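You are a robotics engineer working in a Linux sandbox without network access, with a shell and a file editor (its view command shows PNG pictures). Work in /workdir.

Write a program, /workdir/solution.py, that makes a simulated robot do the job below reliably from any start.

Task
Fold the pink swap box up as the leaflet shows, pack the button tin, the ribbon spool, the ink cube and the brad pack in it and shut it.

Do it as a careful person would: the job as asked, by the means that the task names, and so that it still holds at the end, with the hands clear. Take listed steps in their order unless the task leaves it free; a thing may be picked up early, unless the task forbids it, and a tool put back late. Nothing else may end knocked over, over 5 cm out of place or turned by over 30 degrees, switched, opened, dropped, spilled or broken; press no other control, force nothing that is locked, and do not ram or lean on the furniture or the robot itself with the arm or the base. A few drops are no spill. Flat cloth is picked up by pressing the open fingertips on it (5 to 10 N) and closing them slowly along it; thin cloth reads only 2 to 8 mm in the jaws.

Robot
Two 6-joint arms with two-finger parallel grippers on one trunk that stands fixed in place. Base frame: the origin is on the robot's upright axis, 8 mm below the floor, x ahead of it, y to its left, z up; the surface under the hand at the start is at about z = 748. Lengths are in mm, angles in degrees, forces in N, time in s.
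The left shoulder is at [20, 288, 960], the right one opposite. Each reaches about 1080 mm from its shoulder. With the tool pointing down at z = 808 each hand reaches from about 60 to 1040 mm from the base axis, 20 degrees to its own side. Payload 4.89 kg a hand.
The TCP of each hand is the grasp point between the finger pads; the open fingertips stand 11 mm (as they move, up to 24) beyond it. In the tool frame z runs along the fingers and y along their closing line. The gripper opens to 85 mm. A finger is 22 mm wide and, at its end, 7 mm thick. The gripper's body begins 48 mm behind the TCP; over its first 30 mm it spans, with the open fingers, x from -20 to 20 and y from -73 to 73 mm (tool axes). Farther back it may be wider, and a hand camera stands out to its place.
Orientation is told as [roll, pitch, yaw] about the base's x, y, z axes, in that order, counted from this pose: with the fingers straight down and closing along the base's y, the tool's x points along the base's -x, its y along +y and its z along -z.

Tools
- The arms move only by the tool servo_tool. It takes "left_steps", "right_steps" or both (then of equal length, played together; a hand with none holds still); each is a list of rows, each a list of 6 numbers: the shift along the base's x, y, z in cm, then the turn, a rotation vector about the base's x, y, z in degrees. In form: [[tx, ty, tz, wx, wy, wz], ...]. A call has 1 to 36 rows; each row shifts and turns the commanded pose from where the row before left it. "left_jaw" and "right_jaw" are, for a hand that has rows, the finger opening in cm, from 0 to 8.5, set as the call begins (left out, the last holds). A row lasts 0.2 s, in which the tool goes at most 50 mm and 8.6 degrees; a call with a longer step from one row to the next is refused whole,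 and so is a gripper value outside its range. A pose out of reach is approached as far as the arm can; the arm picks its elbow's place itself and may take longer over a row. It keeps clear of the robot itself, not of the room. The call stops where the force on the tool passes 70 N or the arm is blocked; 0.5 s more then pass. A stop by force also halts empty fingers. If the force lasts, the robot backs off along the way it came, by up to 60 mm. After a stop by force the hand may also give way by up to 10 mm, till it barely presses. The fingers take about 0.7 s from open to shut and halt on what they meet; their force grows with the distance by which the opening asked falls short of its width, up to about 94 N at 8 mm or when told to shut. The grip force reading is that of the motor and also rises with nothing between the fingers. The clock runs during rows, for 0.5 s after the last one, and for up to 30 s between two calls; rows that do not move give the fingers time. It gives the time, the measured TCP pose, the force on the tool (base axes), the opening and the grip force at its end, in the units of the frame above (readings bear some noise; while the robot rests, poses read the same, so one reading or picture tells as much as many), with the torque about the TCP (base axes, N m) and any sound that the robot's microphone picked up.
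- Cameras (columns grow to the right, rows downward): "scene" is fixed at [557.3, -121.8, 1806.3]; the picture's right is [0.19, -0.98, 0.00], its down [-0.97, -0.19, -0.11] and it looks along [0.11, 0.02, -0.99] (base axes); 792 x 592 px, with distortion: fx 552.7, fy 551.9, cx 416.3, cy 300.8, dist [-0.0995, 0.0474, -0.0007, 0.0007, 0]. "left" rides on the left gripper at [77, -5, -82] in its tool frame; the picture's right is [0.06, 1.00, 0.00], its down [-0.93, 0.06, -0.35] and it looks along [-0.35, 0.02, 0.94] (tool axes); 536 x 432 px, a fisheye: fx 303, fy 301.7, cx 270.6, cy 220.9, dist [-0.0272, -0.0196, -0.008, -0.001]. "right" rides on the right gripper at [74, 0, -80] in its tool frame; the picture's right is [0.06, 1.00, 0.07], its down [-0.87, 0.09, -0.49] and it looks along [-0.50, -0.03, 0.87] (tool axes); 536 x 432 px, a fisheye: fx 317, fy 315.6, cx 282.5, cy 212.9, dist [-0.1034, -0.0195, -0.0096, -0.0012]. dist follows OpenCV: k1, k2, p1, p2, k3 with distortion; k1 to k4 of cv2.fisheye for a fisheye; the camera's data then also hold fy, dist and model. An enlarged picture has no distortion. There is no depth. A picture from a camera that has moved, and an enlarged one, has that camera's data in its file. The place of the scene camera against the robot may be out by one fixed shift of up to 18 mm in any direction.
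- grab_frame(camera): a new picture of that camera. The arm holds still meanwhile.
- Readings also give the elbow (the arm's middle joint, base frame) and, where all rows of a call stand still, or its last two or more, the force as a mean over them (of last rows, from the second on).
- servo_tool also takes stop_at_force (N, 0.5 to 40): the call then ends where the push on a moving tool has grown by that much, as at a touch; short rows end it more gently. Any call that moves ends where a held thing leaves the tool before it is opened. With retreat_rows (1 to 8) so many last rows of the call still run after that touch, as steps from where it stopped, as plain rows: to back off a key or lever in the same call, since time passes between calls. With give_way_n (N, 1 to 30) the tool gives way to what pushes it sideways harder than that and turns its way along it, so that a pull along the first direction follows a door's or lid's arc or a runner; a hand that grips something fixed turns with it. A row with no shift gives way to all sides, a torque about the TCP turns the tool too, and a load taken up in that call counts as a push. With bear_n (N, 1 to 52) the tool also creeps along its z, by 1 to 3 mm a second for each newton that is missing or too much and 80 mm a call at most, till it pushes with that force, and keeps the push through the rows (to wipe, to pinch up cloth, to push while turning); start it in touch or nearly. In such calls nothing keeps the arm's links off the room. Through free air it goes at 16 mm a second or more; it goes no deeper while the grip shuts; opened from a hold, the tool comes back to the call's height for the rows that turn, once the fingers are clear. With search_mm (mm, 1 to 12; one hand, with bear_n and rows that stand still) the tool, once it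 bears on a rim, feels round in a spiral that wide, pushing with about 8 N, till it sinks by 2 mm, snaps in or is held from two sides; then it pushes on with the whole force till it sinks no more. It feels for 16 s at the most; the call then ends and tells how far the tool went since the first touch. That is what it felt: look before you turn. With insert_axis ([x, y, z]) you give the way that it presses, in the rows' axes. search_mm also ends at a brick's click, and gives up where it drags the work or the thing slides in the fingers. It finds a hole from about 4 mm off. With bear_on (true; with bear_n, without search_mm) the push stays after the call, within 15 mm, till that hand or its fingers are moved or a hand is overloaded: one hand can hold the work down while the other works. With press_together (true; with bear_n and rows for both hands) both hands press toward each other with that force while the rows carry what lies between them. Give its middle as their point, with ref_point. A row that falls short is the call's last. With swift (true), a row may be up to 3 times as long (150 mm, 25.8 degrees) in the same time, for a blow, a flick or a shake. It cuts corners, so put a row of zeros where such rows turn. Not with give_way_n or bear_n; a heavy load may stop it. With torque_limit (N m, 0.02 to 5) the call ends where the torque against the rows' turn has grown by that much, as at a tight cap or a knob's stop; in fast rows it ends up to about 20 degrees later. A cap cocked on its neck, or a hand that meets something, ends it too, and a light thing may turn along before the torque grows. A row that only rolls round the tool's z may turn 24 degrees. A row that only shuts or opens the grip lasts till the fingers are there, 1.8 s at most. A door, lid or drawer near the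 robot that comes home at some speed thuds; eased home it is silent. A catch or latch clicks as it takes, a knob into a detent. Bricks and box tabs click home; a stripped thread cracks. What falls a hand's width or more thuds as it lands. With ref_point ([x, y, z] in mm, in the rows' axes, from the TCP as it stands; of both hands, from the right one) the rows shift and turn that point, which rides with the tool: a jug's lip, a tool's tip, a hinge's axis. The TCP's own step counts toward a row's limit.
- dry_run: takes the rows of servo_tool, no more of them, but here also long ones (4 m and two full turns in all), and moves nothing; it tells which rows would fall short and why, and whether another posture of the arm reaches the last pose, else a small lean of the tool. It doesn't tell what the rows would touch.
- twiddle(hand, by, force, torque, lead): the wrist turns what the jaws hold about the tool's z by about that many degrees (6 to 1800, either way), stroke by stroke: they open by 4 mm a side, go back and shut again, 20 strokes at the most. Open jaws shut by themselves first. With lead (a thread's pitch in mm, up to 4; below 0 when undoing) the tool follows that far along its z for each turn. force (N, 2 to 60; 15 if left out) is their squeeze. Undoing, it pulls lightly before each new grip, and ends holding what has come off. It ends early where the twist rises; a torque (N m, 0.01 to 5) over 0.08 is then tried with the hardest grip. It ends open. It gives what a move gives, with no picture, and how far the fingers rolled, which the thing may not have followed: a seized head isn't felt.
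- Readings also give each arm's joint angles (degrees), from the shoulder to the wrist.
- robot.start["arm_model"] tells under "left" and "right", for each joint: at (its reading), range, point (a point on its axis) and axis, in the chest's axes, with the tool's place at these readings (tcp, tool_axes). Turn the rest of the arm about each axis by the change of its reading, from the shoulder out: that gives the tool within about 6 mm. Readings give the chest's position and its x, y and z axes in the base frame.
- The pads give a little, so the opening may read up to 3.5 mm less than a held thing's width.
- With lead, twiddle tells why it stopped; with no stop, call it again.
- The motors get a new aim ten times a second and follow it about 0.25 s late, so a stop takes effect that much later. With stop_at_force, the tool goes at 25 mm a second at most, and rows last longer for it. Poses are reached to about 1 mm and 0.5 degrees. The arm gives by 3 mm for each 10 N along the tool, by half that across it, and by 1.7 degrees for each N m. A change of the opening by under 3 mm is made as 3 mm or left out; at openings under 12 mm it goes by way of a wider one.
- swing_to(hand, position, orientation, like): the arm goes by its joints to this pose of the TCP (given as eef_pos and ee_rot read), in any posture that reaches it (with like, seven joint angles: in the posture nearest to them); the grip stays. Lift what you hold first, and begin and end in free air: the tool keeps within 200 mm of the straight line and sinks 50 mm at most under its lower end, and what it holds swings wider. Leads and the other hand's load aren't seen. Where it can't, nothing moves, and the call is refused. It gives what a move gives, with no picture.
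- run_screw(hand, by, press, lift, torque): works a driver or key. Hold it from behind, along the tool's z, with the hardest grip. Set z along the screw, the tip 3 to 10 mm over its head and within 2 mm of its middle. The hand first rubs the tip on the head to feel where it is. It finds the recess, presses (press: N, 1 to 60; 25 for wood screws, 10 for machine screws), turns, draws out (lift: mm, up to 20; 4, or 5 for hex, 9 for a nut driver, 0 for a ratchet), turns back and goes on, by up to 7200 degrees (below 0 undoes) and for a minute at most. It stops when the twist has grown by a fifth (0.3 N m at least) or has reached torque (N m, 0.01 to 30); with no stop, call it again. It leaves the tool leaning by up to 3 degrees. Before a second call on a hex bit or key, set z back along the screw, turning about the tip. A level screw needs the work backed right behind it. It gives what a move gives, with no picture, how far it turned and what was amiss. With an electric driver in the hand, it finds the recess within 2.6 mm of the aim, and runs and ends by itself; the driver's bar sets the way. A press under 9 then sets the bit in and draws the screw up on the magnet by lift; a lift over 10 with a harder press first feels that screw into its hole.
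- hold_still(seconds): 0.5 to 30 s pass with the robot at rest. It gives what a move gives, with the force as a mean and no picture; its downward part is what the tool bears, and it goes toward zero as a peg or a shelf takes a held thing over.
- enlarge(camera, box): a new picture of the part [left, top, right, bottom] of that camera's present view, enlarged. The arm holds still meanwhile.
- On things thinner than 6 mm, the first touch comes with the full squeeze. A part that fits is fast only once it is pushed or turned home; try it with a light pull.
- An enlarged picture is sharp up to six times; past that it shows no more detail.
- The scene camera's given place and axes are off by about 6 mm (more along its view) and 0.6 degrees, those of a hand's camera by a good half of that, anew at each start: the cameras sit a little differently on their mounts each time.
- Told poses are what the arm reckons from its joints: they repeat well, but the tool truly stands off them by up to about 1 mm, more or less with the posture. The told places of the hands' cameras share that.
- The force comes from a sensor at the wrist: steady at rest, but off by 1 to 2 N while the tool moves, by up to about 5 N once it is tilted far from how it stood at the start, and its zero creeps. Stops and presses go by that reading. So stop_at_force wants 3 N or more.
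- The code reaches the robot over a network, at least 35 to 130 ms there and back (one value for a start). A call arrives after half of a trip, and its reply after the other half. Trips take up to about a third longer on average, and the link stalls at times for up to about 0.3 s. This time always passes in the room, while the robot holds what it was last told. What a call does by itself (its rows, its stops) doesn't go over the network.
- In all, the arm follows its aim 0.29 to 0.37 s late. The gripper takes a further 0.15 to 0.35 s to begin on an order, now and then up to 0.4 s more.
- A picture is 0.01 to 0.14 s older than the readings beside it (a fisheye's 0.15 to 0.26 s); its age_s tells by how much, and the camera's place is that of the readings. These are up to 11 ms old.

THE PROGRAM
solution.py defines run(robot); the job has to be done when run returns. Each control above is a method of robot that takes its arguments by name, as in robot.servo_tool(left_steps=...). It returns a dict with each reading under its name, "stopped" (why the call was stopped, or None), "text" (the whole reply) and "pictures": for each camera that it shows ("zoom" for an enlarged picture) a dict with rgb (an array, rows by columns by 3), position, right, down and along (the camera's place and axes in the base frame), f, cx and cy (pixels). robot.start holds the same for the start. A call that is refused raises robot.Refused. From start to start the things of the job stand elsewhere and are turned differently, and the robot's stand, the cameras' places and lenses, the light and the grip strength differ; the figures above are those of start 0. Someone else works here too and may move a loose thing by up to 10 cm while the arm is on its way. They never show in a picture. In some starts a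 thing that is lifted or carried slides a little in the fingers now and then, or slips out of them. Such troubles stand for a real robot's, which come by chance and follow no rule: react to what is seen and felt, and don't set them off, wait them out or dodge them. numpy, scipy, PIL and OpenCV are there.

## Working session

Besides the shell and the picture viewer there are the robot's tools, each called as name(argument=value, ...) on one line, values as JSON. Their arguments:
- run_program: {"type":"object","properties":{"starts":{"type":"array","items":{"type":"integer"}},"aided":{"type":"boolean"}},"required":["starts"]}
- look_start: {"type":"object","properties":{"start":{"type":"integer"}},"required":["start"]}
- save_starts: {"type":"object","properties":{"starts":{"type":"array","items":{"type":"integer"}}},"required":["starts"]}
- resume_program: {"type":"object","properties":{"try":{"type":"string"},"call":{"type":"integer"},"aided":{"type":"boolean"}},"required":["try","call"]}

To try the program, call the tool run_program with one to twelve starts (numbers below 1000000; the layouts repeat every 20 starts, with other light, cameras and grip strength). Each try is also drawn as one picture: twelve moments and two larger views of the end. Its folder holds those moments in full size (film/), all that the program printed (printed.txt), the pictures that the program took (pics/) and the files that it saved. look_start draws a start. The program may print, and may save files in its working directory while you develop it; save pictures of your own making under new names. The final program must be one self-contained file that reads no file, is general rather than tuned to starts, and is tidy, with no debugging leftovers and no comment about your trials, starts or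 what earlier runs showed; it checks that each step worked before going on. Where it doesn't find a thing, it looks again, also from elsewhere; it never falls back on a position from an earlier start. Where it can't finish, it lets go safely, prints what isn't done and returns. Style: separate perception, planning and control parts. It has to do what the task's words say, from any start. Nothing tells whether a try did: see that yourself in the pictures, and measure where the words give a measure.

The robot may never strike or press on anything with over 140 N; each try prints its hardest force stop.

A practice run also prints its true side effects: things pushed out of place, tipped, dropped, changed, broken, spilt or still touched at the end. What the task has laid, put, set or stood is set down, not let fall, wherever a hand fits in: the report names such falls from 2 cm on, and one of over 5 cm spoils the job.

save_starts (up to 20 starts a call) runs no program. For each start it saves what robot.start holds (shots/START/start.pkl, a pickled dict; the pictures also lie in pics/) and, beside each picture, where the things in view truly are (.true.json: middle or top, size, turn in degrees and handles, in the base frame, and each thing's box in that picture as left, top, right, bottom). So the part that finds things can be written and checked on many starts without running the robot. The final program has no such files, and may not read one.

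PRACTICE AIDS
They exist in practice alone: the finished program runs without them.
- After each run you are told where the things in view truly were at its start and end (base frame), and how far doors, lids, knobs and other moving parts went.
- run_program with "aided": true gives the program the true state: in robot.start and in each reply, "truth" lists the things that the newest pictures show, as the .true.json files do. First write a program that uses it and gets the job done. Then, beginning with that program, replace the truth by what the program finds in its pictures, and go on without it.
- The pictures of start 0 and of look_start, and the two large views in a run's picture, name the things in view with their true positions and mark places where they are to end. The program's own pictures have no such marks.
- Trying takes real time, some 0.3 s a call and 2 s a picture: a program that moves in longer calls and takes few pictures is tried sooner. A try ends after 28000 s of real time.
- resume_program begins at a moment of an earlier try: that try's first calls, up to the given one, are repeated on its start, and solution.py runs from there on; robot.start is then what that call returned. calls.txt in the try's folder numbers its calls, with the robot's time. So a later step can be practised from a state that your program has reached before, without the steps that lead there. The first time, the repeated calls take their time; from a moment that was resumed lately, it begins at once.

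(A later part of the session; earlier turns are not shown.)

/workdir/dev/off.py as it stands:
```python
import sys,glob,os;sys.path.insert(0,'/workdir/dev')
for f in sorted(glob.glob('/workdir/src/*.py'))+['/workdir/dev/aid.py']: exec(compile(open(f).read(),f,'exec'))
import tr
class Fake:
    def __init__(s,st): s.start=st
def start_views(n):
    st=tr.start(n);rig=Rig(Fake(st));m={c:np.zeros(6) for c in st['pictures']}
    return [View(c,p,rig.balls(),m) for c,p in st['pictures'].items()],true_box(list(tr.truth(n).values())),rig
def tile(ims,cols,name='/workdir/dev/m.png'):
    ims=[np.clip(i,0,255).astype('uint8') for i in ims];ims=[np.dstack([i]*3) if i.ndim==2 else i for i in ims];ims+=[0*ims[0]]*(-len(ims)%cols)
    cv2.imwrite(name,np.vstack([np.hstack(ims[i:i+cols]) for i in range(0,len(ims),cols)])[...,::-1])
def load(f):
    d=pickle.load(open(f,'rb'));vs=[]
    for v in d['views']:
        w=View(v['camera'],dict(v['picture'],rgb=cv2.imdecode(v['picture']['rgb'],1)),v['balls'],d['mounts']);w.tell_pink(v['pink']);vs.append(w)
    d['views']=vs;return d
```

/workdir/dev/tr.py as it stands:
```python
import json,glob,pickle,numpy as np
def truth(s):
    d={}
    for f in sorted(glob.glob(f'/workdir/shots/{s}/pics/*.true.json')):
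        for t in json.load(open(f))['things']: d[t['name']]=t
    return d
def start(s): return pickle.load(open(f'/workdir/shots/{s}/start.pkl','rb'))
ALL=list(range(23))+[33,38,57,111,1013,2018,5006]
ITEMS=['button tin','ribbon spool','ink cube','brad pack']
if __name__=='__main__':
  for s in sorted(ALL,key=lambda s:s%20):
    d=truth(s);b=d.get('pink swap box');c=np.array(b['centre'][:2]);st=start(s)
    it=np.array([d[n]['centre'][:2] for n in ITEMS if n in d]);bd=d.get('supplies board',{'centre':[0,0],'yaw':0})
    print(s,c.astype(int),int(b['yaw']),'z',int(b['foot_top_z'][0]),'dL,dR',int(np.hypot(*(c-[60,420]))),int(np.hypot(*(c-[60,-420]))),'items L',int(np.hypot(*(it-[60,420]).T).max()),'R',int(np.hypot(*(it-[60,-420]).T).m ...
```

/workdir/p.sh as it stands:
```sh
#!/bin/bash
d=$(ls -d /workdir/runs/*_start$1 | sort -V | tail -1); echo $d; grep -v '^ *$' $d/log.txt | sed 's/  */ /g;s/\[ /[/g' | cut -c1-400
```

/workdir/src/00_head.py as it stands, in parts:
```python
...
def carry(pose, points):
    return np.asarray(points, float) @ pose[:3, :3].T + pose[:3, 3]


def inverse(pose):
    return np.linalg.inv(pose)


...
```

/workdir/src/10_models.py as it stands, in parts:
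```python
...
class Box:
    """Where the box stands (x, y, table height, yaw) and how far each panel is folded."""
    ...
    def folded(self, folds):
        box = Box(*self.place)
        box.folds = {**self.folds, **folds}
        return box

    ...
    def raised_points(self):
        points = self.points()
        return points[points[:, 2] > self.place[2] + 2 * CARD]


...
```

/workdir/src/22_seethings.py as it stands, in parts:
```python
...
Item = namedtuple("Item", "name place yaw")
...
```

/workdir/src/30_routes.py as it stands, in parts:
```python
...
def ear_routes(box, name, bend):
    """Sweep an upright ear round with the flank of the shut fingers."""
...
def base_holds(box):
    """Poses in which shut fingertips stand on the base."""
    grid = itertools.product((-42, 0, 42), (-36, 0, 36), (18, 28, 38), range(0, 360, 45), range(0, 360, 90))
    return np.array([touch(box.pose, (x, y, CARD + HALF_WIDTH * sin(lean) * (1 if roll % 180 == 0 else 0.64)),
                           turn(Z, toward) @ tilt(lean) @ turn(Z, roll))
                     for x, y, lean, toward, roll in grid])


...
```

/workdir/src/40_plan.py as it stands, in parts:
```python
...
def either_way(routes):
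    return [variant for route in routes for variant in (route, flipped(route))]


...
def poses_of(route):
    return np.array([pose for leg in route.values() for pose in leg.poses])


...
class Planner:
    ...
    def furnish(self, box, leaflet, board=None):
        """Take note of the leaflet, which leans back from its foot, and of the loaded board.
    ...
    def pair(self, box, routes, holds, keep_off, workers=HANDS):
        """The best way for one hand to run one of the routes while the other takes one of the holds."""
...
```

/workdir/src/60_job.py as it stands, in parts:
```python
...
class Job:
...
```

run_program(starts=[13,9], aided=true)

```text
start 13: the program ran to its end; ended at 652 s after 363 calls; force stops 0; side effects: none; picture: runs/040_start13/film.png
truly, at the start (base frame, mm): pink swap box middle [486.0, 154.0, 751.0], turned -81.0 degrees; button tin middle [634.0, -194.0, 765.0], turned 137.0 degrees; pink swap box inside top [488.0, 154.0, 753.0], turned -81.0 degrees; ribbon spool middle [616.0, -89.0, 766.0], turned 23.0 degrees; ink cube middle [666.0, -134.0, 765.0], turned 141.0 degrees; brad pack middle [576.0, -155.0, 765.0], turned -14.0 degrees; supplies board middle [628.0, -142.0, 753.0], turned 38.0 degrees; pink swap box lid middle [692.0, 186.0, 751.0], turned to 0.0 degrees (shut 90.0, open 0.0); pink swap box back wall middle [592.0, 170.0, 751.0], turned to -0.0 degrees (shut 90.0, open 0.0); pink swap box left lid wing middle [679.0, 292.0, 751.0], turned to 0.0 degrees (shut 90.0, open 0.0); pink swap box left back ear middle [573.0, 285.0, 751.0], turned to 0.0 degrees (shut 90.0, open 0.0); pink swap box right lid wing middle [712.0, 82.0, 751.0], turned to 0.0 degrees (shut 90.0, open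 0.0); pink swap box lid flap middle [788.0, 201.0, 751.0], turned to 0.0 degrees (shut 90.0, open 0.0); pink swap box right back ear middle [609.0, 55.0, 751.0], turned to 0.0 degrees (shut 90.0, open 0.0); pink swap box left side middle [468.0, 269.0, 751.0], turned to 0.0 degrees (shut 90.0, open 0.0); pink swap box right side middle [504.0, 39.0, 751.0], turned to 0.0 degrees (shut 90.0, open 0.0)
truly, at the end (base frame, mm): pink swap box middle [550.0, 153.0, 751.0], turned 23.0 degrees; button tin middle [536.0, 117.0, 762.0], turned 130.0 degrees; pink swap box inside top [549.0, 154.0, 753.0], turned 23.0 degrees; ribbon spool middle [506.0, 176.0, 763.0], turned 17.0 degrees; ink cube middle [594.0, 141.0, 762.0], turned 113.0 degrees; brad pack middle [567.0, 205.0, 762.0], turned -67.0 degrees; pink swap box lid flap middle [453.0, 381.0, 879.0], turned to 67.2 degrees (shut 90.0, open 0.0); pink swap box left lid wing middle [399.0, 286.0, 833.0], turned to 91.3 degrees (shut 90.0, open 0.0); pink swap box lid middle [476.0, 328.0, 815.0], turned to 12.5 degrees (shut 90.0, open 0.0); pink swap box right lid wing middle [557.0, 353.0, 832.0], turned to 96.9 degrees (shut 90.0, open 0.0); pink swap box left front ear middle [523.0, 56.0, 776.0], turned to 89.6 degrees (shut 90.0, open 0.0); pink swap box left back ear middle [460.0, 201.0, 776.0], turned to 87.6 degrees (shut 90.0, open 0.0); pink swap box wall top middle [580.0, 80.0, 801.0], turned to 88.0 degrees (shut 90.0, open 0.0); pink swap box back wall middle [509.0, 249.0, 761.0], turned to 22.9 degrees (shut 90.0, open 0.0); pink swap box left side middle [465.0, 117.0, 776.0], turned to 90.0 degrees (shut 90.0, open 0.0); pink swap box front wall middle [582.0, 77.0, 776.0], turned to 89.4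 degrees (shut 90.0, open 0.0)
truly, parts that move: pink swap box lid turns from 90 (shut) to 0 (open) degrees: 0 at the start, -0.1 to 32.6 on the way, 12.5 at the end; pink swap box back wall turns from 90 (shut) to 0 (open) degrees: -0 at the start, -0 to 76 on the way, 22.9 at the end; pink swap box left lid wing turns from 90 (shut) to 0 (open) degrees: 0 at the start, 0 to 156.4 on the way, 91.3 at the end; pink swap box left back ear turns from 90 (shut) to 0 (open) degrees: 0 at the start, -69.9 to 150.6 on the way, 87.6 at the end; pink swap box right lid wing turns from 90 (shut) to 0 (open) degrees: 0 at the start, 0 to 162.2 on the way, 96.9 at the end; pink swap box lid flap turns from 90 (shut) to 0 (open) degrees: 0 at the start, -3.7 to 120.7 on the way, 67.2 at the end; pink swap box right back ear turns from 90 (shut) to 0 (open) degrees: 0 at the start, -72 to 146.4 on the way, 85.7 at the end; pink swap box left side turns from 90 (shut) to 0 (open) degrees: 0 at the start, 0 to 158.2 on the way, 90 at the end
The box is folded, packed and shut.

start 9: the program ran to its end; ended at 412 s after 271 calls; force stops 1, the hardest at 81 N; side effects: none; picture: runs/040_start9/film.png
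truly, at the start (base frame, mm): pink swap box middle [544.0, 93.0, 747.0], turned -70.0 degrees; button tin middle [441.0, -205.0, 761.0], turned 14.0 degrees; pink swap box inside top [545.0, 94.0, 748.0], turned -70.0 degrees; ribbon spool middle [474.0, -332.0, 761.0], turned 78.0 degrees; ink cube middle [434.0, -261.0, 761.0], turned -11.0 degrees; brad pack middle [524.0, -224.0, 760.0], turned -120.0 degrees; supplies board middle [471.0, -258.0, 748.0], turned -120.0 degrees; pink swap box back wall middle [644.0, 129.0, 747.0], turned to -0.0 degrees (shut 90.0, open 0.0); pink swap box left side middle [505.0, 203.0, 747.0], turned to 0.0 degrees (shut 90.0, open 0.0); pink swap box front wall middle [443.0, 57.0, 747.0], turned to -0.0 degrees (shut 90.0, open 0.0); pink swap box right side middle [583.0, -17.0, 747.0], turned to 0.0 degrees (shut 90.0, open 0.0); pink swap box left back ear middle [605.0, 238.0, 747.0], turned to 0.0 degrees (shut 90.0, open 0.0); pink swap box wall top middle [417.0, 47.0, 747.0], turned to -0.0 degrees (shut 90.0, open 0.0); pink swap box left front ear middle [403.0, 166.0, 747.0], turned to -0.0 degrees (shut 90.0, open 0.0); pink swap box right back ear middle [683.0, 19.0, 747.0], turned to 0.0 degrees (shut 90.0, open 0.0); pink swap box inner wall middle [390.0, 38.0, 747.0], turned to -0.0 degrees (shut 90.0, open 0.0)
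truly, at the end (base frame, mm): pink swap box middle [537.0, 96.0, 747.0], turned -72.0 degrees; button tin middle [441.0, -205.0, 761.0], turned 14.0 degrees; pink swap box inside top [539.0, 96.0, 748.0], turned -72.0 degrees; ribbon spool middle [474.0, -332.0, 761.0], turned 78.0 degrees; ink cube middle [434.0, -261.0, 761.0], turned -11.0 degrees; brad pack middle [524.0, -224.0, 760.0], turned -120.0 degrees; pink swap box wall top middle [463.0, 71.0, 797.0], turned to 90.6 degrees (shut 90.0, open 0.0); pink swap box right front ear middle [482.0, 12.0, 771.0], turned to 89.6 degrees (shut 90.0, open 0.0); pink swap box left side middle [508.0, 183.0, 772.0], turned to 90.0 degrees (shut 90.0, open 0.0); pink swap box front wall middle [460.0, 70.0, 772.0], turned to 89.4 degrees (shut 90.0, open 0.0); pink swap box right side middle [566.0, 9.0, 772.0], turned to 90.7 degrees (shut 90.0, open 0.0); pink swap box inner wall middle [466.0, 72.0, 772.0], turned to 88.6 degrees (shut 90.0, open 0.0); pink swap box left back ear middle [593.0, 181.0, 772.0], turned to 87.1 degrees (shut 90.0, open 0.0); supplies board middle [471.0, -258.0, 748.0], turned -120.0 degrees; pink swap box right back ear middle [633.0, 61.0, 771.0], turned to 87.5 degrees (shut 90.0, open 0.0); pink swap box back wall middle [639.0, 129.0, 747.0], turned to 0.0 degrees (shut 90.0, open 0.0)
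truly, parts that move: pink swap box back wall turns from 90 (shut) to 0 (open) degrees: -0 at the start, -2 to -0 on the way, 0 at the end; pink swap box left side turns from 90 (shut) to 0 (open) degrees: 0 at the start, 0 to 158.9 on the way, 90 at the end; pink swap box front wall turns from 90 (shut) to 0 (open) degrees: -0 at the start, -0 to 90.5 on the way, 89.4 at the end; pink swap box right side turns from 90 (shut) to 0 (open) degrees: 0 at the start, 0 to 159.4 on the way, 90.7 at the end; pink swap box left back ear turns from 90 (shut) to 0 (open) degrees: 0 at the start, -72 to 150.3 on the way, 87.1 at the end; pink swap box wall top turns from 90 (shut) to 0 (open) degrees: -0 at the start, -0 to 98.3 on the way, 90.6 at the end; pink swap box left front ear turns from 90 (shut) to 0 (open) degrees: -0 at the start, -72.1 to 146 on the way, 89.6 at the end; pink swap box right back ear turns from 90 (shut) to 0 (open) degrees: 0 at the start, -73.7 to 151.2 on the way, 87.5 at the end
Stopped: the arms have no room for it. Not done: raise the back wall; fold the lid's wings and flap; pack the button tin; pack the ribbon spool; pack the ink cube; pack the brad pack; shut the box.
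```

```bash
cd /workdir; ./p.sh 13; ./p.sh 9 | sed -n '/raise_front/,$p'
```

```text
/workdir/runs/040_start13
# get_ready t=0 c0 I1 bra [1.5 -0. -0. ] I2 ink [1.2 -0.6 -0.8] I3 rib [0.4 0.2] I4 but [0.4 1.8]
 L5 [-1.7 0.8 -2.3 -0.1] 0.94 
 press l 25N drag [0. 0.] 749.4
 L6 [-2.1 -0.2 -0.7 -0.1] 0.86 
# raise_side left side t=21 c18 glance [-0.9 0.4] press r 32N feel -2.1mm 1.7N feel -1.2mm 5.5N dwell 10N 31N ls=158 lfe=-70 lbe=-70 l: [-1 1 0] 
 L7 [-0.2 1. -0.7 0.3] 0.94 ls=93 lfe=-39 lbe=-39
# raise_side right side t=59 c39 glance [-0.4 -1. ] press l 36N feel 0.0mm 3.8N feel -1.4mm 6.1N dwell 35N 10N rs=159 rfe=-72 rbe=-72 r: [1 1 -1] 
 L8 [0.1 0.7 -0.7 0.2] 0.93 ls=92 rs=93 lfe=-39 rfe=-40 lbe=-39 rbe=-39
# fold_ear left front ear t=95 c58 glance [-0.9 0.8] press l 35N dwell 37N 24N lfe=40 fw=-5 wt=4 ls=99 r: [0 0 -2] 
 L9 [0.2 0.8 -0.7 0.4] 0.93 ls=92 rs=93 lfe=9 rfe=-40 lbe=-39 rbe=-39
# fold_ear left front ear 1 t=120 c71 glance [-0.4 0.1] press r 25N dwell 1N 26N lfe=146 ls=88 l: [0 0 -1] 
 L10 [-0. 1. -0.7 0.3] 0.93 ls=87 rs=93 lfe=87(+2) rfe=-40 lbe=-39 rbe=-39
# fold_ear left back ear t=143 c84 glance [-0.2 -1.1] press r 27N dwell 1N 27N lbe=150 l: [-1 1 -1] 
 L11 [0.3 0.8 -0.6 0.3] 0.93 ls=87 rs=93 lfe=87(+2) rfe=-40 lbe=88 rbe=-39
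# fold_ear right front ear t=168 c97 glance [-2.3 -1. ] press l 41N dwell 40N 0N rfe=144 rs=88 r: [1 1 -1] 
 L12 [0.6 0.8 -0.6 0.2] 0.92 ls=87 rs=88 lfe=87(+2) rfe=86(+2) lbe=88 rbe=-39
# fold_ear right back ear t=195 c110 glance [-0.5 -0.3] press l 33N dwell 33N 1N rbe=146 rs=85 r: [0 0 -1] 
 L13 [0.5 0.7 -0.7 0.2] 0.93 ls=87 rs=84 lfe=87(+2) rfe=85(+2) lbe=88 rbe=86
# square_side left side t=221 c123 glance [-0.4 0.3] press r 30N dwell 10N 31N ls=92 l: [-1 0 -1] 
 L14 [0.3 0.6 -0.6 0. ] 0.94 ls=92 rs=84 lfe=87(+2) rfe=85(+2) lbe=88 rbe=86
# square_side right side t=238 c136 glance [-1.4 -0.2] press l 33N dwell 36N 10N rs=92 r: [1 0 -1] 
 L15 [0.4 1. -0.7 0.3] 0.90 ls=92 rs=93 lfe=87(+3) rfe=86(+2) lbe=88 rbe=85
# raise_front t=257 c149 glance [-0.7 -0.9] press l 34N feel 0.0mm 4.0N feel -0.6mm 9.6N dwell 30N 4N iw=11 wt=75 fw=90 rfe=90 ls=89 rs=89 r: [0 0 -1] 
 L16 [0.4 1. -0.7 0.2] 0.96 fw=51 wt=33(-7) iw=9(+8) ls=89 rs=89 lfe=87 rfe=87 lbe=89 rbe=86
# lock_front t=289 c167 glance [-0.8 -0.1] press r 32N dwell 24N 29N wt=88 iw=91 fw=90 rfe=90 l: [0 0 -1] : click, click
 L17 [1.1 1.2 -0.7 0.2] 0.96 fw=89 wt=78(-10) iw=93(+2) ls=90 rs=90 lfe=86(-4) rfe=85(-4) lbe=89(+2) rbe=86
# raise_back t=327 c190 press l 21N drag [-45. 0.] 749.2
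 L18 [0.9 1.1 -0.7 0.2] 0.96 fw=89 wt=84(-4) iw=88(-4) ls=90 rs=90 lfe=86(-4) rfe=86(-4) lbe=89 rbe=86
 glance [-0.6 -1.4] press r 23N feel 0.0mm 3.1N feel -2.0mm 6.4N dwell 2N 24N bw=68 iw=91 wt=88 l=32 l: [0 1 -1] 
 L19 [1.3 1.1 -0.7 -0.1] 0.95 fw=89 wt=79(-9) iw=85(-6) bw=25 l=14 f=3 ls=90 rs=90 lfe=86(-4) rfe=85(-5) lbe=90(+2) rbe=87 lw=3
# shape_lid t=367 c215 glance [-0.4 -0.3] press r 29N l: [0 3 4] spin -135 [45. 0.] l: [0 1 0] dwell 3N 3N f=0 lw=156 l=28 bw=62 lfe=90 wt=88 r: [2 0 -1] 
 L20 [-0.3 -0.5 -0.7 0.4] 0.77 fw=87 wt=85(-3) iw=81 bw=79(+15) l=10(-16) f=3(+3) ls=92(+2) rs=92(+2) lfe=77 rfe=77 lbe=83(-5) rbe=84(-4) lw=101(+10)
 spin 45 [0. 0.] l: [0 0 -1] dwell 3N 2N rw=146 l=26 rbe=88 lw=91 bw=63 lbe=88 rfe=90 wt=88 r: [-1 2 0] 
 L21 [0.4 1.2 -0.7 -0.2] 0.85 fw=87 wt=78(-10) iw=79 bw=75(+12) l=10(-16) f=3(+3) ls=90 rs=90 lfe=77 rfe=78 lbe=84(-4) rbe=83(-5) lw=105(+14) rw=61(-24)
 spin 0 [0. 0.] l: [0 -1 0] dwell 3N 3N f=0 rw=159 l=26 lw=91 rbe=88 bw=64 lbe=88 rfe=90 wt=88 r: [-1 2 0] 
 L22 [0.4 0.7 -0.7 -0.2] 0.86 fw=87 wt=66(-22) iw=76 bw=76(+12) l=10(-16) f=3(+3) ls=90 rs=90 lfe=77 rfe=79 lbe=84(-4) rbe=82(-6) lw=109(+18) rw=81(-13)
 spin 0 [0. 0.] l: [-1 0 -1] dwell 2N 1N f=0 rw=162 l=26 lw=91 rbe=88 bw=64 lbe=88 wt=88 rfe=90 r: [-1 2 1] 
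 L23 [0.7 0.9 -0.7 -0.3] 0.86 fw=87 wt=64(-24) iw=76 bw=76(+12) l=10(-16) f=3(+3) ls=90 rs=90 lfe=77 rfe=81 lbe=84(-4) rbe=83(-5) lw=113(+22) rw=83(-14)
 spin -165 [0. 0.] l: [-1 0 0] 
 L24 [0.6 2.2 -0.7 0.1] 0.73 fw=88 wt=63(-25) iw=76 bw=76(+12) l=10(-16) f=3(+3) ls=89 rs=91 lfe=80 rfe=84 lbe=90(+2) rbe=88 lw=113(+22) rw=103(+6)
 press r 23N dwell 3N 23N f=121 bw=11 rw=97 lw=91 iw=91 rfe=90 l: [1 1 -1] 
 L25 [1.7 1.1 -0.7 0.3] 0.78 fw=89 wt=57(-31) iw=77 bw=97(+74) l=82(+69) f=83(+15) ls=89 rs=91 lfe=84(-6) rfe=84 lbe=88 rbe=86 lw=112(+21) rw=141(+44)
# pack button tin t=514 c281 I26 but [0.4 2.8] lower False -0.1mm g47.2/0N g44.4/0N g42.8/4N g42.4/18N g42.4/17N lower True 4.7mm I27 but [-0.3 0.3]
# pack ribbon spool t=543 c297 I28 rib [0.4 1.2] lower False 0.4mm g43.2/0N g42.4/18N g42.4/18N lower True 5.2mm I29 rib [0.6 1.4]
# pack ink cube t=568 c311 I30 ink [-1.3 2.6 -1.6] lower False 0.2mm g36.4/0N g33.1/0N g31.9/18N g31.9/18N lower True 4.4mm I31 ink [1.4 3.6 1. ]
# pack brad pack t=594 c326 I32 bra [2.2 -0.9 -0. ] lower False -0.8mm g36.0/0N g32.9/2N g32.4/12N g32.4/12N lower True 8.0mm I33 bra [0.4 -0.3 -0.4]
# shut t=620 c341 
 L34 [1.9 1.6 -0.7 0.1] 0.79 fw=89 wt=54(-34) iw=76 bw=99(+76) l=80(+67) f=86(+19) ls=90 rs=91 lfe=84(-5) rfe=84 lbe=88 rbe=86 lw=112(+21) rw=156(+59)
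 glance [-0.1 -1.5] press r 5N l:near+swing [1 0 1] t0 bw=23 r:near+bend [0 1 0] t0 bw=23 r:away [0 0 -1] t0 bw=23 l:down [1 1 0] t0 bw=23 r:press [0 0 0] t0 bw=23 l:leave [1 -1 -1] t0 l=12 f=67 rw=97 r:leave [0 1 0] t0 bw=23 l=12 f=67 lw=91 rw=97 
 L35 [1.3 1.2 -0.7 0.2] 0.77 fw=89 wt=54(-34) iw=76 bw=98(+75) l=81(+68) f=102(+35) ls=90 rs=91 lfe=84(-5) rfe=86 lbe=88 rbe=87 lw=112(+21) rw=165(+68)
real 1162.8198039531708
# raise_front t=246 c149 glance [0.1 -0.5] press l 33N feel 0.0mm 6.5N feel -1.1mm 6.9N dwell 33N 4N iw=15 wt=77 fw=84 ls=89 r: [-1 0 -2] 
 L18 [0.2 -0.6 0.1 -0.1] 0.97 fw=47 wt=36(-5) iw=11(+6) ls=90 rs=92 lfe=88(+2) rfe=89(+2) lbe=88 rbe=88
# lock_front t=278 c169 glance [-0.8 0.2] press r 32N dwell 25N 31N wt=70 iw=109 fw=90 l: [0 0 0] 
 L19 [0.3 -0.6 0.2 0. ] 0.96 fw=90 wt=81(+12) iw=96(-13) ls=90 rs=92 lfe=85(-4) rfe=85(-5) lbe=89 rbe=88
# lock_front 1 t=315 c192 glance [-0.6 -0.2] press r 32N dwell 21N 32N wt=91 iw=89 rfe=90 lfe=90 l: [0 0 -1] : click, click
 L20 [0.3 -0.8 0.2 -0.2] 0.97 fw=89 wt=81(-9) iw=96(+7) ls=90 rs=91 lfe=85(-4) rfe=85(-5) lbe=88 rbe=88
# raise_back t=342 c211 press l 20N drag [-75. -45.] 745.1
 L21 [-0. -0.8 0.2 0.2] 0.96 fw=90 wt=88(-2) iw=90 ls=90 rs=91 lfe=85(-5) rfe=86(-4) lbe=88 rbe=88
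 BLOCKED the arms have no room for it
 L22 [0.3 -0.9 0.2 0.1] 0.95 fw=88 wt=84(-6) iw=90 f=-3 ls=90 rs=92 lfe=86(-4) rfe=85(-4) lbe=88 rbe=88
# raise_back 1 t=356 c223 press l 20N drag [-60. -15.] 745.1
 L23 [0.1 -0.9 0.2 0.2] 0.92 fw=83(-6) wt=83(-7) iw=90 f=-3 ls=90 rs=91 lfe=85(-4) rfe=86(-4) lbe=88 rbe=88
 BLOCKED the arms have no room for it
 L24 [0.3 -1.1 0.2 0.2] 0.94 fw=83(-6) wt=82(-8) iw=90 f=-2 ls=90 rs=92 lfe=86(-4) rfe=86(-4) lbe=88 rbe=88
# raise_back 2 t=369 c235 press l 18N drag [-60. -15.] 745.0
 L25 [0.3 -1.2 0.2 -0. ] 0.91 fw=83(-6) wt=82(-9) iw=90 f=-2 ls=90 rs=91 lfe=86(-4) rfe=85(-4) lbe=88 rbe=88
 BLOCKED the arms have no room for it
 L26 [0.4 -0.9 0.3 -0.1] 0.94 fw=83(-6) wt=81(-10) iw=90 f=-2 ls=90 rs=92 lfe=85(-4) rfe=86(-4) lbe=88 rbe=88
# raise_back 3 t=384 c247 press l 18N drag [-60. -15.] 744.9
 L27 [0. -0.9 0.3 -0. ] 0.92 fw=84(-6) wt=80(-10) iw=90 f=-2 ls=90 rs=91 lfe=85(-4) rfe=85(-4) lbe=88 rbe=88
 BLOCKED the arms have no room for it
 L28 [0.2 -1.1 0.3 -0. ] 0.94 fw=83(-6) wt=79(-11) iw=90 f=-2 ls=90 rs=92 lfe=86(-4) rfe=86(-4) lbe=88 rbe=88
# raise_back 4 t=397 c259 press l 20N drag [-60. -15.] 745.0
 L29 [0. -1.1 0.3 -0.1] 0.92 fw=84(-6) wt=79(-12) iw=90 f=-2 ls=91 rs=92 lfe=86(-4) rfe=85(-4) lbe=88 rbe=88
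 BLOCKED the arms have no room for it
 L30 [0.3 -0.9 0.3 -0. ] 0.94 fw=83(-6) wt=78(-13) iw=90 f=-3 ls=90 rs=91 lfe=85(-4) rfe=85(-5) lbe=88 rbe=88
real 709.5665318965912
```

```bash
cd /workdir && ./p.sh 9 | sed -n '1,/raise_front/p' | cut -c1-260
```

```text
/workdir/runs/040_start9
# get_ready t=0 c0 I1 bra [-0. -2.4 0.3] I2 ink [-0.6 -1.8 1.5] I3 rib [-0.3 -1.6] I4 but None I5 but None I6 but [-2. -4.2]
 L7 [-2.1 -2.6 -0.7 -0.1] 0.84 
 press l 23N drag [0. 0.] 745.0
 L8 [-2.4 -2.8 -0. -0.1] 0.70 
# raise_side left side t=25 c19 glance [0.1 0.1] press r 31N feel -1.1mm 2.3N feel -1.7mm 7.1N dwell 11N 31N ls=159 lfe=-72 lbe=-72 l: [1 0 0] 
 L9 [-0.5 -0.9 -0.1 -0.1] 0.96 ls=93 lfe=-40 lbe=-39
# raise_side right side t=59 c39 glance [0.2 -0.1] press l 37N feel 0.0mm 3.4N feel 0.0mm 6.8N dwell 37N 11N rs=159 rfe=-74 rbe=-74 r: [0 0 -1] 
 L10 [-0.4 -1. -0.1 0. ] 0.96 ls=93 rs=93 lfe=-40 rfe=-42(-2) lbe=-39 rbe=-39(+2)
# fold_ear left front ear t=92 c57 glance [0.1 0.8] press r 27N dwell 1N 26N lfe=146 ls=87 l: [0 0 0] 
 L11 [-0.8 -1. -0.1 0.2] 0.95 ls=87 rs=93 lfe=87(+2) rfe=-42(-2) lbe=-39 rbe=-39(+2)
# fold_ear left back ear t=115 c70 glance [0.2 0. ] press r 25N dwell 1N 26N lbe=150 l: [1 0 0] 
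 L12 [-0.5 -0.9 -0. 0.2] 0.95 ls=88 rs=93 lfe=87(+2) rfe=-42(-2) lbe=88 rbe=-39
# fold_ear right front ear t=140 c83 glance [-1.8 -0.9] press l 39N
 STOP@89 stopped in row 12 (right hand): the force on the tool passed its limit at 81 N (the readings are from after the stop); the commanded pose is now the measured one []
 r: [0 -1 -1] BLOCKED stopped in row 12 (right hand): the force on the tool passed its limit at 81 N (the readings are from after the stop); the commanded pose is now the measured one
 L13 [-0.5 -0.9 0. 0.1] 0.95 ls=88 rs=88 lfe=87(+3) rfe=41 lbe=87 rbe=-39
# fold_ear right front ear 1 t=163 c97 glance [-1.6 -0.4] press l 40N dwell 39N 1N rfe=148 r: [-1 0 -2] 
 L14 [-0.2 -1. 0.1 -0.1] 0.95 ls=88 rs=88 lfe=87(+3) rfe=89(+2) lbe=88 rbe=-39
# fold_ear right back ear t=186 c110 glance [0.1 0.5] press r 25N dwell 2N 26N rbe=150 l: [0 0 1] 
 L15 [-0.4 -1. 0.1 -0.2] 0.95 ls=88 rs=88 lfe=87(+3) rfe=89(+2) lbe=88 rbe=87
# square_side left side t=211 c123 glance [-0.2 0.5] press r 30N dwell 16N 31N ls=92 l: [0 0 0] 
 L16 [-0.9 -0.8 0.1 0.1] 0.95 ls=93 rs=88 lfe=87(+2) rfe=89(+2) lbe=87 rbe=87
# square_side right side t=229 c136 glance [0.1 -0.2] press l 32N dwell 33N 9N rs=92 r: [-1 0 -2] 
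 L17 [-0.4 -1.1 0.1 0. ] 0.95 ls=93 rs=93 lfe=87(+2) rfe=89(+2) lbe=88 rbe=87
# raise_front t=246 c149 glance [0.1 -0.5] press l 33N feel 0.0mm 6.5N feel -1.1mm 6.9N dwell 33N 4N iw=15 wt=77 fw=84 ls=89 r: [-1 0 -2] 
```

```bash
cd /workdir && cat >> dev/off.py <<'E'
def state(f,n):
    S=pickle.load(open('/workdir/runs/'+f+'.pkl','rb'));job=Job(Fake(tr.start(n)));b=job.bench
    b.box=Box(*S['place']).folded(S['folds']);b.leaflet=S['leaflet'];b.items={i[0]:Item(*i) for i in S['items']};b.board=S['outlines'][-1][0]
    job.planner.furnish(b.box,b.leaflet,b.board);job.planner.ground=S['ground'];return job
E
python3 - <<'E'
exec(open('dev/off.py').read())
for f,n,ear in (('040_start9/state_83',9,'right front ear'),('040_start13/state_58',13,'left front ear'),('040_start13/state_97',13,'right front ear'),('040_start9/state_57',9,'left front ear')):
    j=state(f,n);b=j.box
    keep=np.vstack([b.folded({ear:k}).raised_points() for k in (b.folds[ear],90,120,150)])
    st=j.planner.pair(b,either_way(ear_routes(b,ear,150)),base_holds(b),keep)
    P=inverse(b.pose)@poses_of(st.route);print(st.worker,round(st.score),'z',np.round(P[0,:3,2]*100),'x',np.round(P[0,:3,0]*100),[carry(p,(0,0,23.7)).round().astype(int).tolist() for p in P[1:15:2]],'hold',carry(inverse(b.pose)@st.hold,(0,0,23.7)),np.round(100*(inverse(b.pose)@st.hold)[:3,2]))
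E
sed -n 86,92p runs/040_start9/calls.txt | cut -c1-200
```

```text
right 37 z [   0.    0. -100.] x [-100.   -0.    0.] [[134, -86, 18], [125, -107, 17], [106, -120, 16], [83, -122, 15], [62, -112, 14], [49, -93, 13], [47, -71, 13]] hold [ 0.  36.   8.2] [ 33. -33. -88.]
right 35 z [-24.   0. -97.] x [ 97.  -0. -24.] [[-136, -85, 17], [-129, -105, 17], [-112, -121, 16], [-87, -125, 15], [-63, -114, 14], [-49, -92, 14], [-48, -69, 14]] hold [42.  36.   7.3] [ -0. -62. -79.]
right 37 z [   0.    0. -100.] x [-100.    0.    0.] [[134, -87, 18], [124, -107, 17], [105, -120, 16], [82, -122, 15], [61, -112, 14], [49, -92, 13], [47, -70, 13]] hold [ 0.  36.   8.2] [ 33. -33. -88.]
left 38 z [   0.    0. -100.] x [-100.   -0.    0.] [[-134, -87, 18], [-124, -107, 17], [-105, -120, 16], [-82, -122, 15], [-62, -112, 14], [-49, -92, 13], [-47, -70, 13]] hold [42.  36.   5.2] [ -0. -31. -95.]
86 145.6 s grab_frame
87 148.0 s servo_tool
88 149.4 s servo_tool
89 152.3 s servo_tool
90 154.2 s servo_tool
91 156.5 s servo_tool
92 158.0 s servo_tool
```

```bash
cd /workdir && wc -l src/* && cat src/00_head* src/10_models*
```

```text
  111 src/00_head.py
  213 src/10_models.py
  101 src/20_see.py
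  204 src/21_seebox.py
  110 src/22_seethings.py
  311 src/30_routes.py
  244 src/40_plan.py
  161 src/50_rig.py
   38 src/55_eyes.py
  400 src/60_job.py
 1893 total
"""Fold the pink swap box as its leaflet shows, pack the four supplies in it and shut it.

Parts: geometry, models (box and arms), perception, planning, control, and the job itself.
Lengths are in mm, angles in degrees, forces in N. A pose is a 4 x 4 matrix in the base frame.
"""
import contextlib
import functools
import itertools
import re
from collections import namedtuple

import cv2
import numpy as np
from scipy import ndimage
from scipy.spatial import cKDTree
from scipy.spatial.transform import Rotation


class Trouble(Exception):
    """The job cannot go on."""


class Blocked(Exception):
    """A step did not go as planned; it may be tried again after a fresh look."""


# ======================================================================================
# Geometry
# ======================================================================================

X, Y, Z = np.eye(3)
DOWN = np.diag([-1.0, 1.0, -1.0, 1.0])


def unit(vector):
    vector = np.asarray(vector, float)
    return vector / np.maximum(np.linalg.norm(vector, axis=-1, keepdims=True), 1e-9)


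def cos(degrees):
    return np.cos(np.radians(degrees))


def sin(degrees):
    return np.sin(np.radians(degrees))


def atan2(y, x):
    return np.degrees(np.arctan2(y, x))


def wrap(degrees):
    return (degrees + 180) % 360 - 180


def shift(x=0.0, y=0.0, z=0.0):
    pose = np.eye(4)
    pose[:3, 3] = x, y, z
    return pose


def turn(axis, degrees=1.0):
    pose = np.eye(4)
    pose[:3, :3] = cv2.Rodrigues(np.radians(degrees) * np.asarray(axis, float))[0]
    return pose


def tilt(degrees, toward=0.0):
    """The turn that makes the z axis lean toward a bearing in the xy plane."""
    return turn([-sin(toward), cos(toward), 0], degrees)


def carry(pose, points):
    return np.asarray(points, float) @ pose[:3, :3].T + pose[:3, 3]


def inverse(pose):
    return np.linalg.inv(pose)


def difference(start, end):
    """The shift and the rotation vector that lead from one pose to another."""
    spin = Rotation.from_matrix(end[:3, :3] @ start[:3, :3].T).as_rotvec(degrees=True)
    return end[:3, 3] - start[:3, 3], spin


def steps(first, last, stride):
    """Even steps from first to last, both included, none longer than stride."""
    return np.linspace(first, last, max(2, int(np.ceil(abs(last - first) / stride)) + 1))


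def circle(radius):
    bearings = np.arange(0, 360, 15)[:, None]
    return radius * (cos(bearings) * X + sin(bearings) * Y)


def along_outline(corners, stride):
    """Points round a closed polygon."""
    corners = np.asarray(corners, float)
    sides = zip(corners, np.roll(corners, -1, axis=0))
    return np.vstack([np.linspace(a, b, int(np.linalg.norm(b - a) / stride) + 1, endpoint=False)
                      for a, b in sides])


def outside(corners, points):
    """How far points lie outside a convex, anticlockwise polygon; below 0 within it."""
    runs = unit(np.roll(corners, -1, axis=0) - corners)
    outward = np.stack([runs[:, 1], -runs[:, 0]], axis=1)
    return (points[..., :2] @ outward.T - (corners * outward).sum(axis=1)).max(axis=-1)


# ======================================================================================
# Model of the box
# ======================================================================================

CARD = 3.0
SIDES = ("left side", "right side")
EARS = ("left front ear", "left back ear", "right front ear", "right back ear")
WINGS = ("left wing", "right wing")
FRONT = ("front wall", "wall top", "inner wall")

# In the flat blank x runs to its right side and y to the lid, from the middle of the base.
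# A panel leaves its hinge along its bearing and ends at its length.
Panel = namedtuple("Panel", "parent hinge bearing length outline")


def blank_panels():
    def mirrored(points):
        return [(-x, y) for x, y in reversed(points)]

    middle = {
        "base": (None, 0.0, 0, 0.0, [(91.5, -81.5), (91.5, 81.5)]),
        "front wall": ("base", -81.5, -90, 50.2, [(92.5, -131.7), (92.5, -81.5)]),
        "wall top": ("front wall", -131.7, -90, 6.6, [(89.0, -138.3), (89.5, -131.7)]),
        "inner wall": ("wall top", -138.3, -90, 47.2, [(85.4, -185.5), (89.0, -138.3)]),
        "back wall": ("base", 81.5, 90, 50.3, [(92.5, 81.5), (92.5, 131.8)]),
        "lid": ("back wall", 131.8, 90, 152.8, [(87.0, 131.8), (87.0, 284.6)]),
        "flap": ("lid", 284.6, 90, 42.2, [(82.5, 284.6), (70.0, 326.8)]),
    }
    ear = [(95.5, 78.3), (139.7, 78.3), (139.7, 118.5), (129.5, 137.4), (95.5, 137.4)]
    wing = [(87.0, 138.0), (96.0, 139.3), (103.5, 144.0), (111.0, 153.0), (121.0, 168.0),
            (129.2, 184.0), (129.2, 261.5), (87.0, 279.0)]
    side = [(91.5, -78.3), (141.8, -78.3), (141.8, 78.3), (91.5, 78.3)]
    paired = {
        "side": ("base", (91.5, 0.0), 0, 50.3, side),
        "front ear": ("side", (91.5, -78.3), -90, 59.1, [(x, -y) for x, y in reversed(ear)]),
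        "back ear": ("side", (91.5, 78.3), 90, 59.1, ear),
        "wing": ("lid", (87.0, 220.0), 0, 42.2, wing),
    }
    panels = {name: Panel(parent, (0.0, y), bearing, length, np.array(half + mirrored(half)))
              for name, (parent, y, bearing, length, half) in middle.items()}
    for name, (parent, (x, y), bearing, length, outline) in paired.items():
        left, right = SIDES if parent == "side" else (parent, parent)
        panels["left " + name] = Panel(left, (-x, y), 180 - bearing, length,
                                       np.array(mirrored(outline)))
        panels["right " + name] = Panel(right, (x, y), bearing, length, np.array(outline))
    return panels


PANELS = blank_panels()


def on_panel(name, points, margin=0.0):
    """Which points of the flat blank lie on this panel."""
    return outside(PANELS[name].outline, points) <= margin


def panel_points(name, stride=12.0):
    corners = PANELS[name].outline
    low, high = corners.min(axis=0), corners.max(axis=0)
    grid = np.mgrid[low[0]:high[0]:stride, low[1]:high[1]:stride].reshape(2, -1).T
    points = np.vstack([grid[on_panel(name, grid, -stride / 3)], along_outline(corners, stride)])
    return np.column_stack([points, np.zeros(len(points))])


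PANEL_POINTS = {name: panel_points(name) for name in PANELS}
HINGES = {name: shift(*panel.hinge) @ turn(Z, panel.bearing) for name, panel in PANELS.items()}


class Box:
    """Where the box stands (x, y, table height, yaw) and how far each panel is folded."""

    def __init__(self, x, y, z, yaw):
        self.place = np.array([x, y, z, yaw], float)
        self.folds = {name: 0.0 for name in PANELS if name != "base"}

    @property
    def pose(self):
        return shift(*self.place[:3]) @ turn(Z, self.place[3])

    def folded(self, folds):
        box = Box(*self.place)
        box.folds = {**self.folds, **folds}
        return box

    def moved(self, x=0.0, y=0.0, yaw=0.0):
        box = self.folded({})
        box.place += x, y, 0.0, yaw
        return box

    def hinge(self, name):
        """A panel's hinge: x as the unfolded panel would lie, y along the crease, z inside."""
        return self.sheet(PANELS[name].parent) @ HINGES[name]

    def sheet(self, name):
        """The pose that carries a panel's middle plane from the flat blank to where it is."""
        if name == "base":
            return self.pose @ shift(z=CARD / 2)
        return self.hinge(name) @ turn(Y, -self.folds[name]) @ inverse(HINGES[name])

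    def reach(self, name, radius=None):
        """How far out from the base and how high a panel's end, or a point on its way, stands."""
        point = carry(self.sheet(name) @ HINGES[name], (radius or PANELS[name].length) * X)
        while PANELS[name].parent != "base":
            name = PANELS[name].parent
        out, _, height = carry(inverse(self.hinge(name)), point)
        return out, height + CARD / 2

    def points(self, names=PANELS):
        return np.vstack([carry(self.sheet(name), PANEL_POINTS[name]) for name in names])

    def raised_points(self):
        points = self.points()
        return points[points[:, 2] > self.place[2] + 2 * CARD]


# ======================================================================================
# Model of the arms
# ======================================================================================

HANDS = ("left", "right")
OTHER = {"left": "right", "right": "left"}
OPEN = 85.0
HALF_WIDTH, THICKNESS = 11.0, 7.0


def fingertip(gap):
    """How far the fingertips stand beyond the TCP at this opening."""
    return float(np.interp(gap, [0, 20, 40, 60, 75, 85], [23.7, 23.9, 22.2, 18.8, 14.8, 11.0]))


def gripper_balls(gap):
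    """Balls (x, y, z, radius) in the tool frame that stand for the gripper and the last link."""
    tip = fingertip(gap)
    finger = [(gap / 2 + 2, tip - 11, 11), (gap / 2 + 3, tip - 28, 11), (gap / 2 + 17, tip - 54, 20),
              (42 + gap / 8, -58, 22)]
    balls = [(0, side * y, z, radius) for y, z, radius in finger for side in (-1, 1)]
    balls += [(78, 0, -92, 26), (45, 0, -100, 20), (-45, 0, -92, 22)]
    balls += [(0, 0, z, 42) for z in (-85, -120, -160, -200, -240, -270)]
    return np.array(balls, float)


class Arm:
    """Kinematics of one six-joint arm in its elbow-up posture; the right mirrors the left."""

    UPPER, FORE, OFFSET, WRIST, TOOL = 425.0, 392.0, 133.7, 100.0, 242.0

    def __init__(self, hand, start):
        model = start["arm_model"][hand]
        self.shoulder = np.add(start["chest position"], model["point"][0])
        self.limits = np.delete(np.array(model["range"]), 2, axis=0)
        self.mirror = np.array([1.0, 1.0 if hand == "left" else -1.0, 1.0])

    def solve(self, poses):
        """Joint angles, the spare reach and the links' places for an array of poses."""
        poses = np.asarray(poses)
        along, camera = poses[..., :3, 2] * self.mirror, poses[..., :3, 0] * self.mirror
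        wrist = (poses[..., :3, 3] - self.shoulder) * self.mirror - self.TOOL * along
        radius = np.maximum(np.hypot(wrist[..., 0], wrist[..., 1]), self.OFFSET)
        swing = -atan2(wrist[..., 1], wrist[..., 0]) - np.degrees(np.arcsin(self.OFFSET / radius))
        ahead = np.stack([cos(swing), -sin(swing), 0 * swing], axis=-1)
        across = np.cross(Z, ahead)
        link = unit(np.cross(along, across))
        knee = wrist - self.WRIST * link
        out, up = (knee * ahead).sum(-1), knee[..., 2]
        span = np.hypot(out, up)
        bend = (span ** 2 - self.UPPER ** 2 - self.FORE ** 2) / (2 * self.UPPER * self.FORE)
        bend = np.degrees(np.arccos(np.clip(bend, -1, 1)))
        rise = atan2(out, up) - atan2(self.FORE * sin(bend), self.UPPER + self.FORE * cos(bend))
        nod = rise + bend + atan2(link[..., 2], (link * ahead).sum(-1))
        wag = np.degrees(np.arccos(np.clip(-(along * across).sum(-1), -1, 1)))
        roll = atan2((np.cross(link, camera) * along).sum(-1), -(link * camera).sum(-1))
        elbow = self.UPPER * (sin(rise)[..., None] * ahead + cos(rise)[..., None] * Z)
        joints = np.stack([swing, rise, bend, nod, wag, roll], axis=-1)
        return joints, self.UPPER + self.FORE - span, (elbow, knee, link, across)

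    def orientation(self, joints):
        swing, rise, bend, nod, wag, roll = joints
        pose = (turn(Z, -swing) @ turn(Y, rise + bend - nod) @ turn(X, wag - 90) @ turn(Z, roll)
                @ DOWN)
        flip = np.diag([*self.mirror, 1.0])
        return flip @ pose @ flip

    def ease(self, poses):
        """The least margin (mm or degrees) to the arm's limits along a path; below 0 it fails."""
        joints, spare, _ = self.solve(poses)
        margin = np.minimum(joints - self.limits[:, 0], self.limits[:, 1] - joints).min(axis=-1) - 4
        margin = np.minimum(margin, 72 - np.abs(joints[..., 4] - 90))
        margin = np.minimum(margin, spare - 8).min(axis=-1)
        leap = np.abs(np.diff(joints, axis=-2, prepend=joints[..., :1, :])).max(axis=(-1, -2))
        return np.where(leap > 150, np.minimum(margin, -50.0), margin)

    def balls(self, poses, gap):
        """Centres and radii of the balls that stand for the whole arm at each pose."""
        poses = np.asarray(poses)
        elbow, knee, link, across = self.solve(poses)[2]
        end = knee + self.OFFSET * across
        links = [(knee + d * link, 42) for d in (50, 0, -25)]
        links += [(knee + d * across, 42) for d in (60, 110, 155)]
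        links += [(end + (elbow - end) * k / 7 - 7 * across, 44 + 3 * k) for k in range(1, 8)]
        links += [(elbow * k / 4 - 138 * across, 70) for k in range(5)]
        centres = np.stack([centre for centre, _ in links], axis=-2) * self.mirror + self.shoulder
        own = gripper_balls(gap)
        hand = np.einsum("...ij,kj->...ki", poses[..., :3, :3], own[:, :3]) + poses[..., None, :3, 3]
        return (np.concatenate([hand, centres], axis=-2),
                np.concatenate([own[:, 3], [radius for _, radius in links]]))

    def glide(self, start, end, count):
        """A straight way on which the tool turns the way round that the joints allow."""
        first, last = self.solve([start, end])[0]
        return [shift(*(start + k * (end - start))[:3, 3]) @ self.orientation(first + k * (last - first))
                for k in np.arange(1, count + 1) / count]
```

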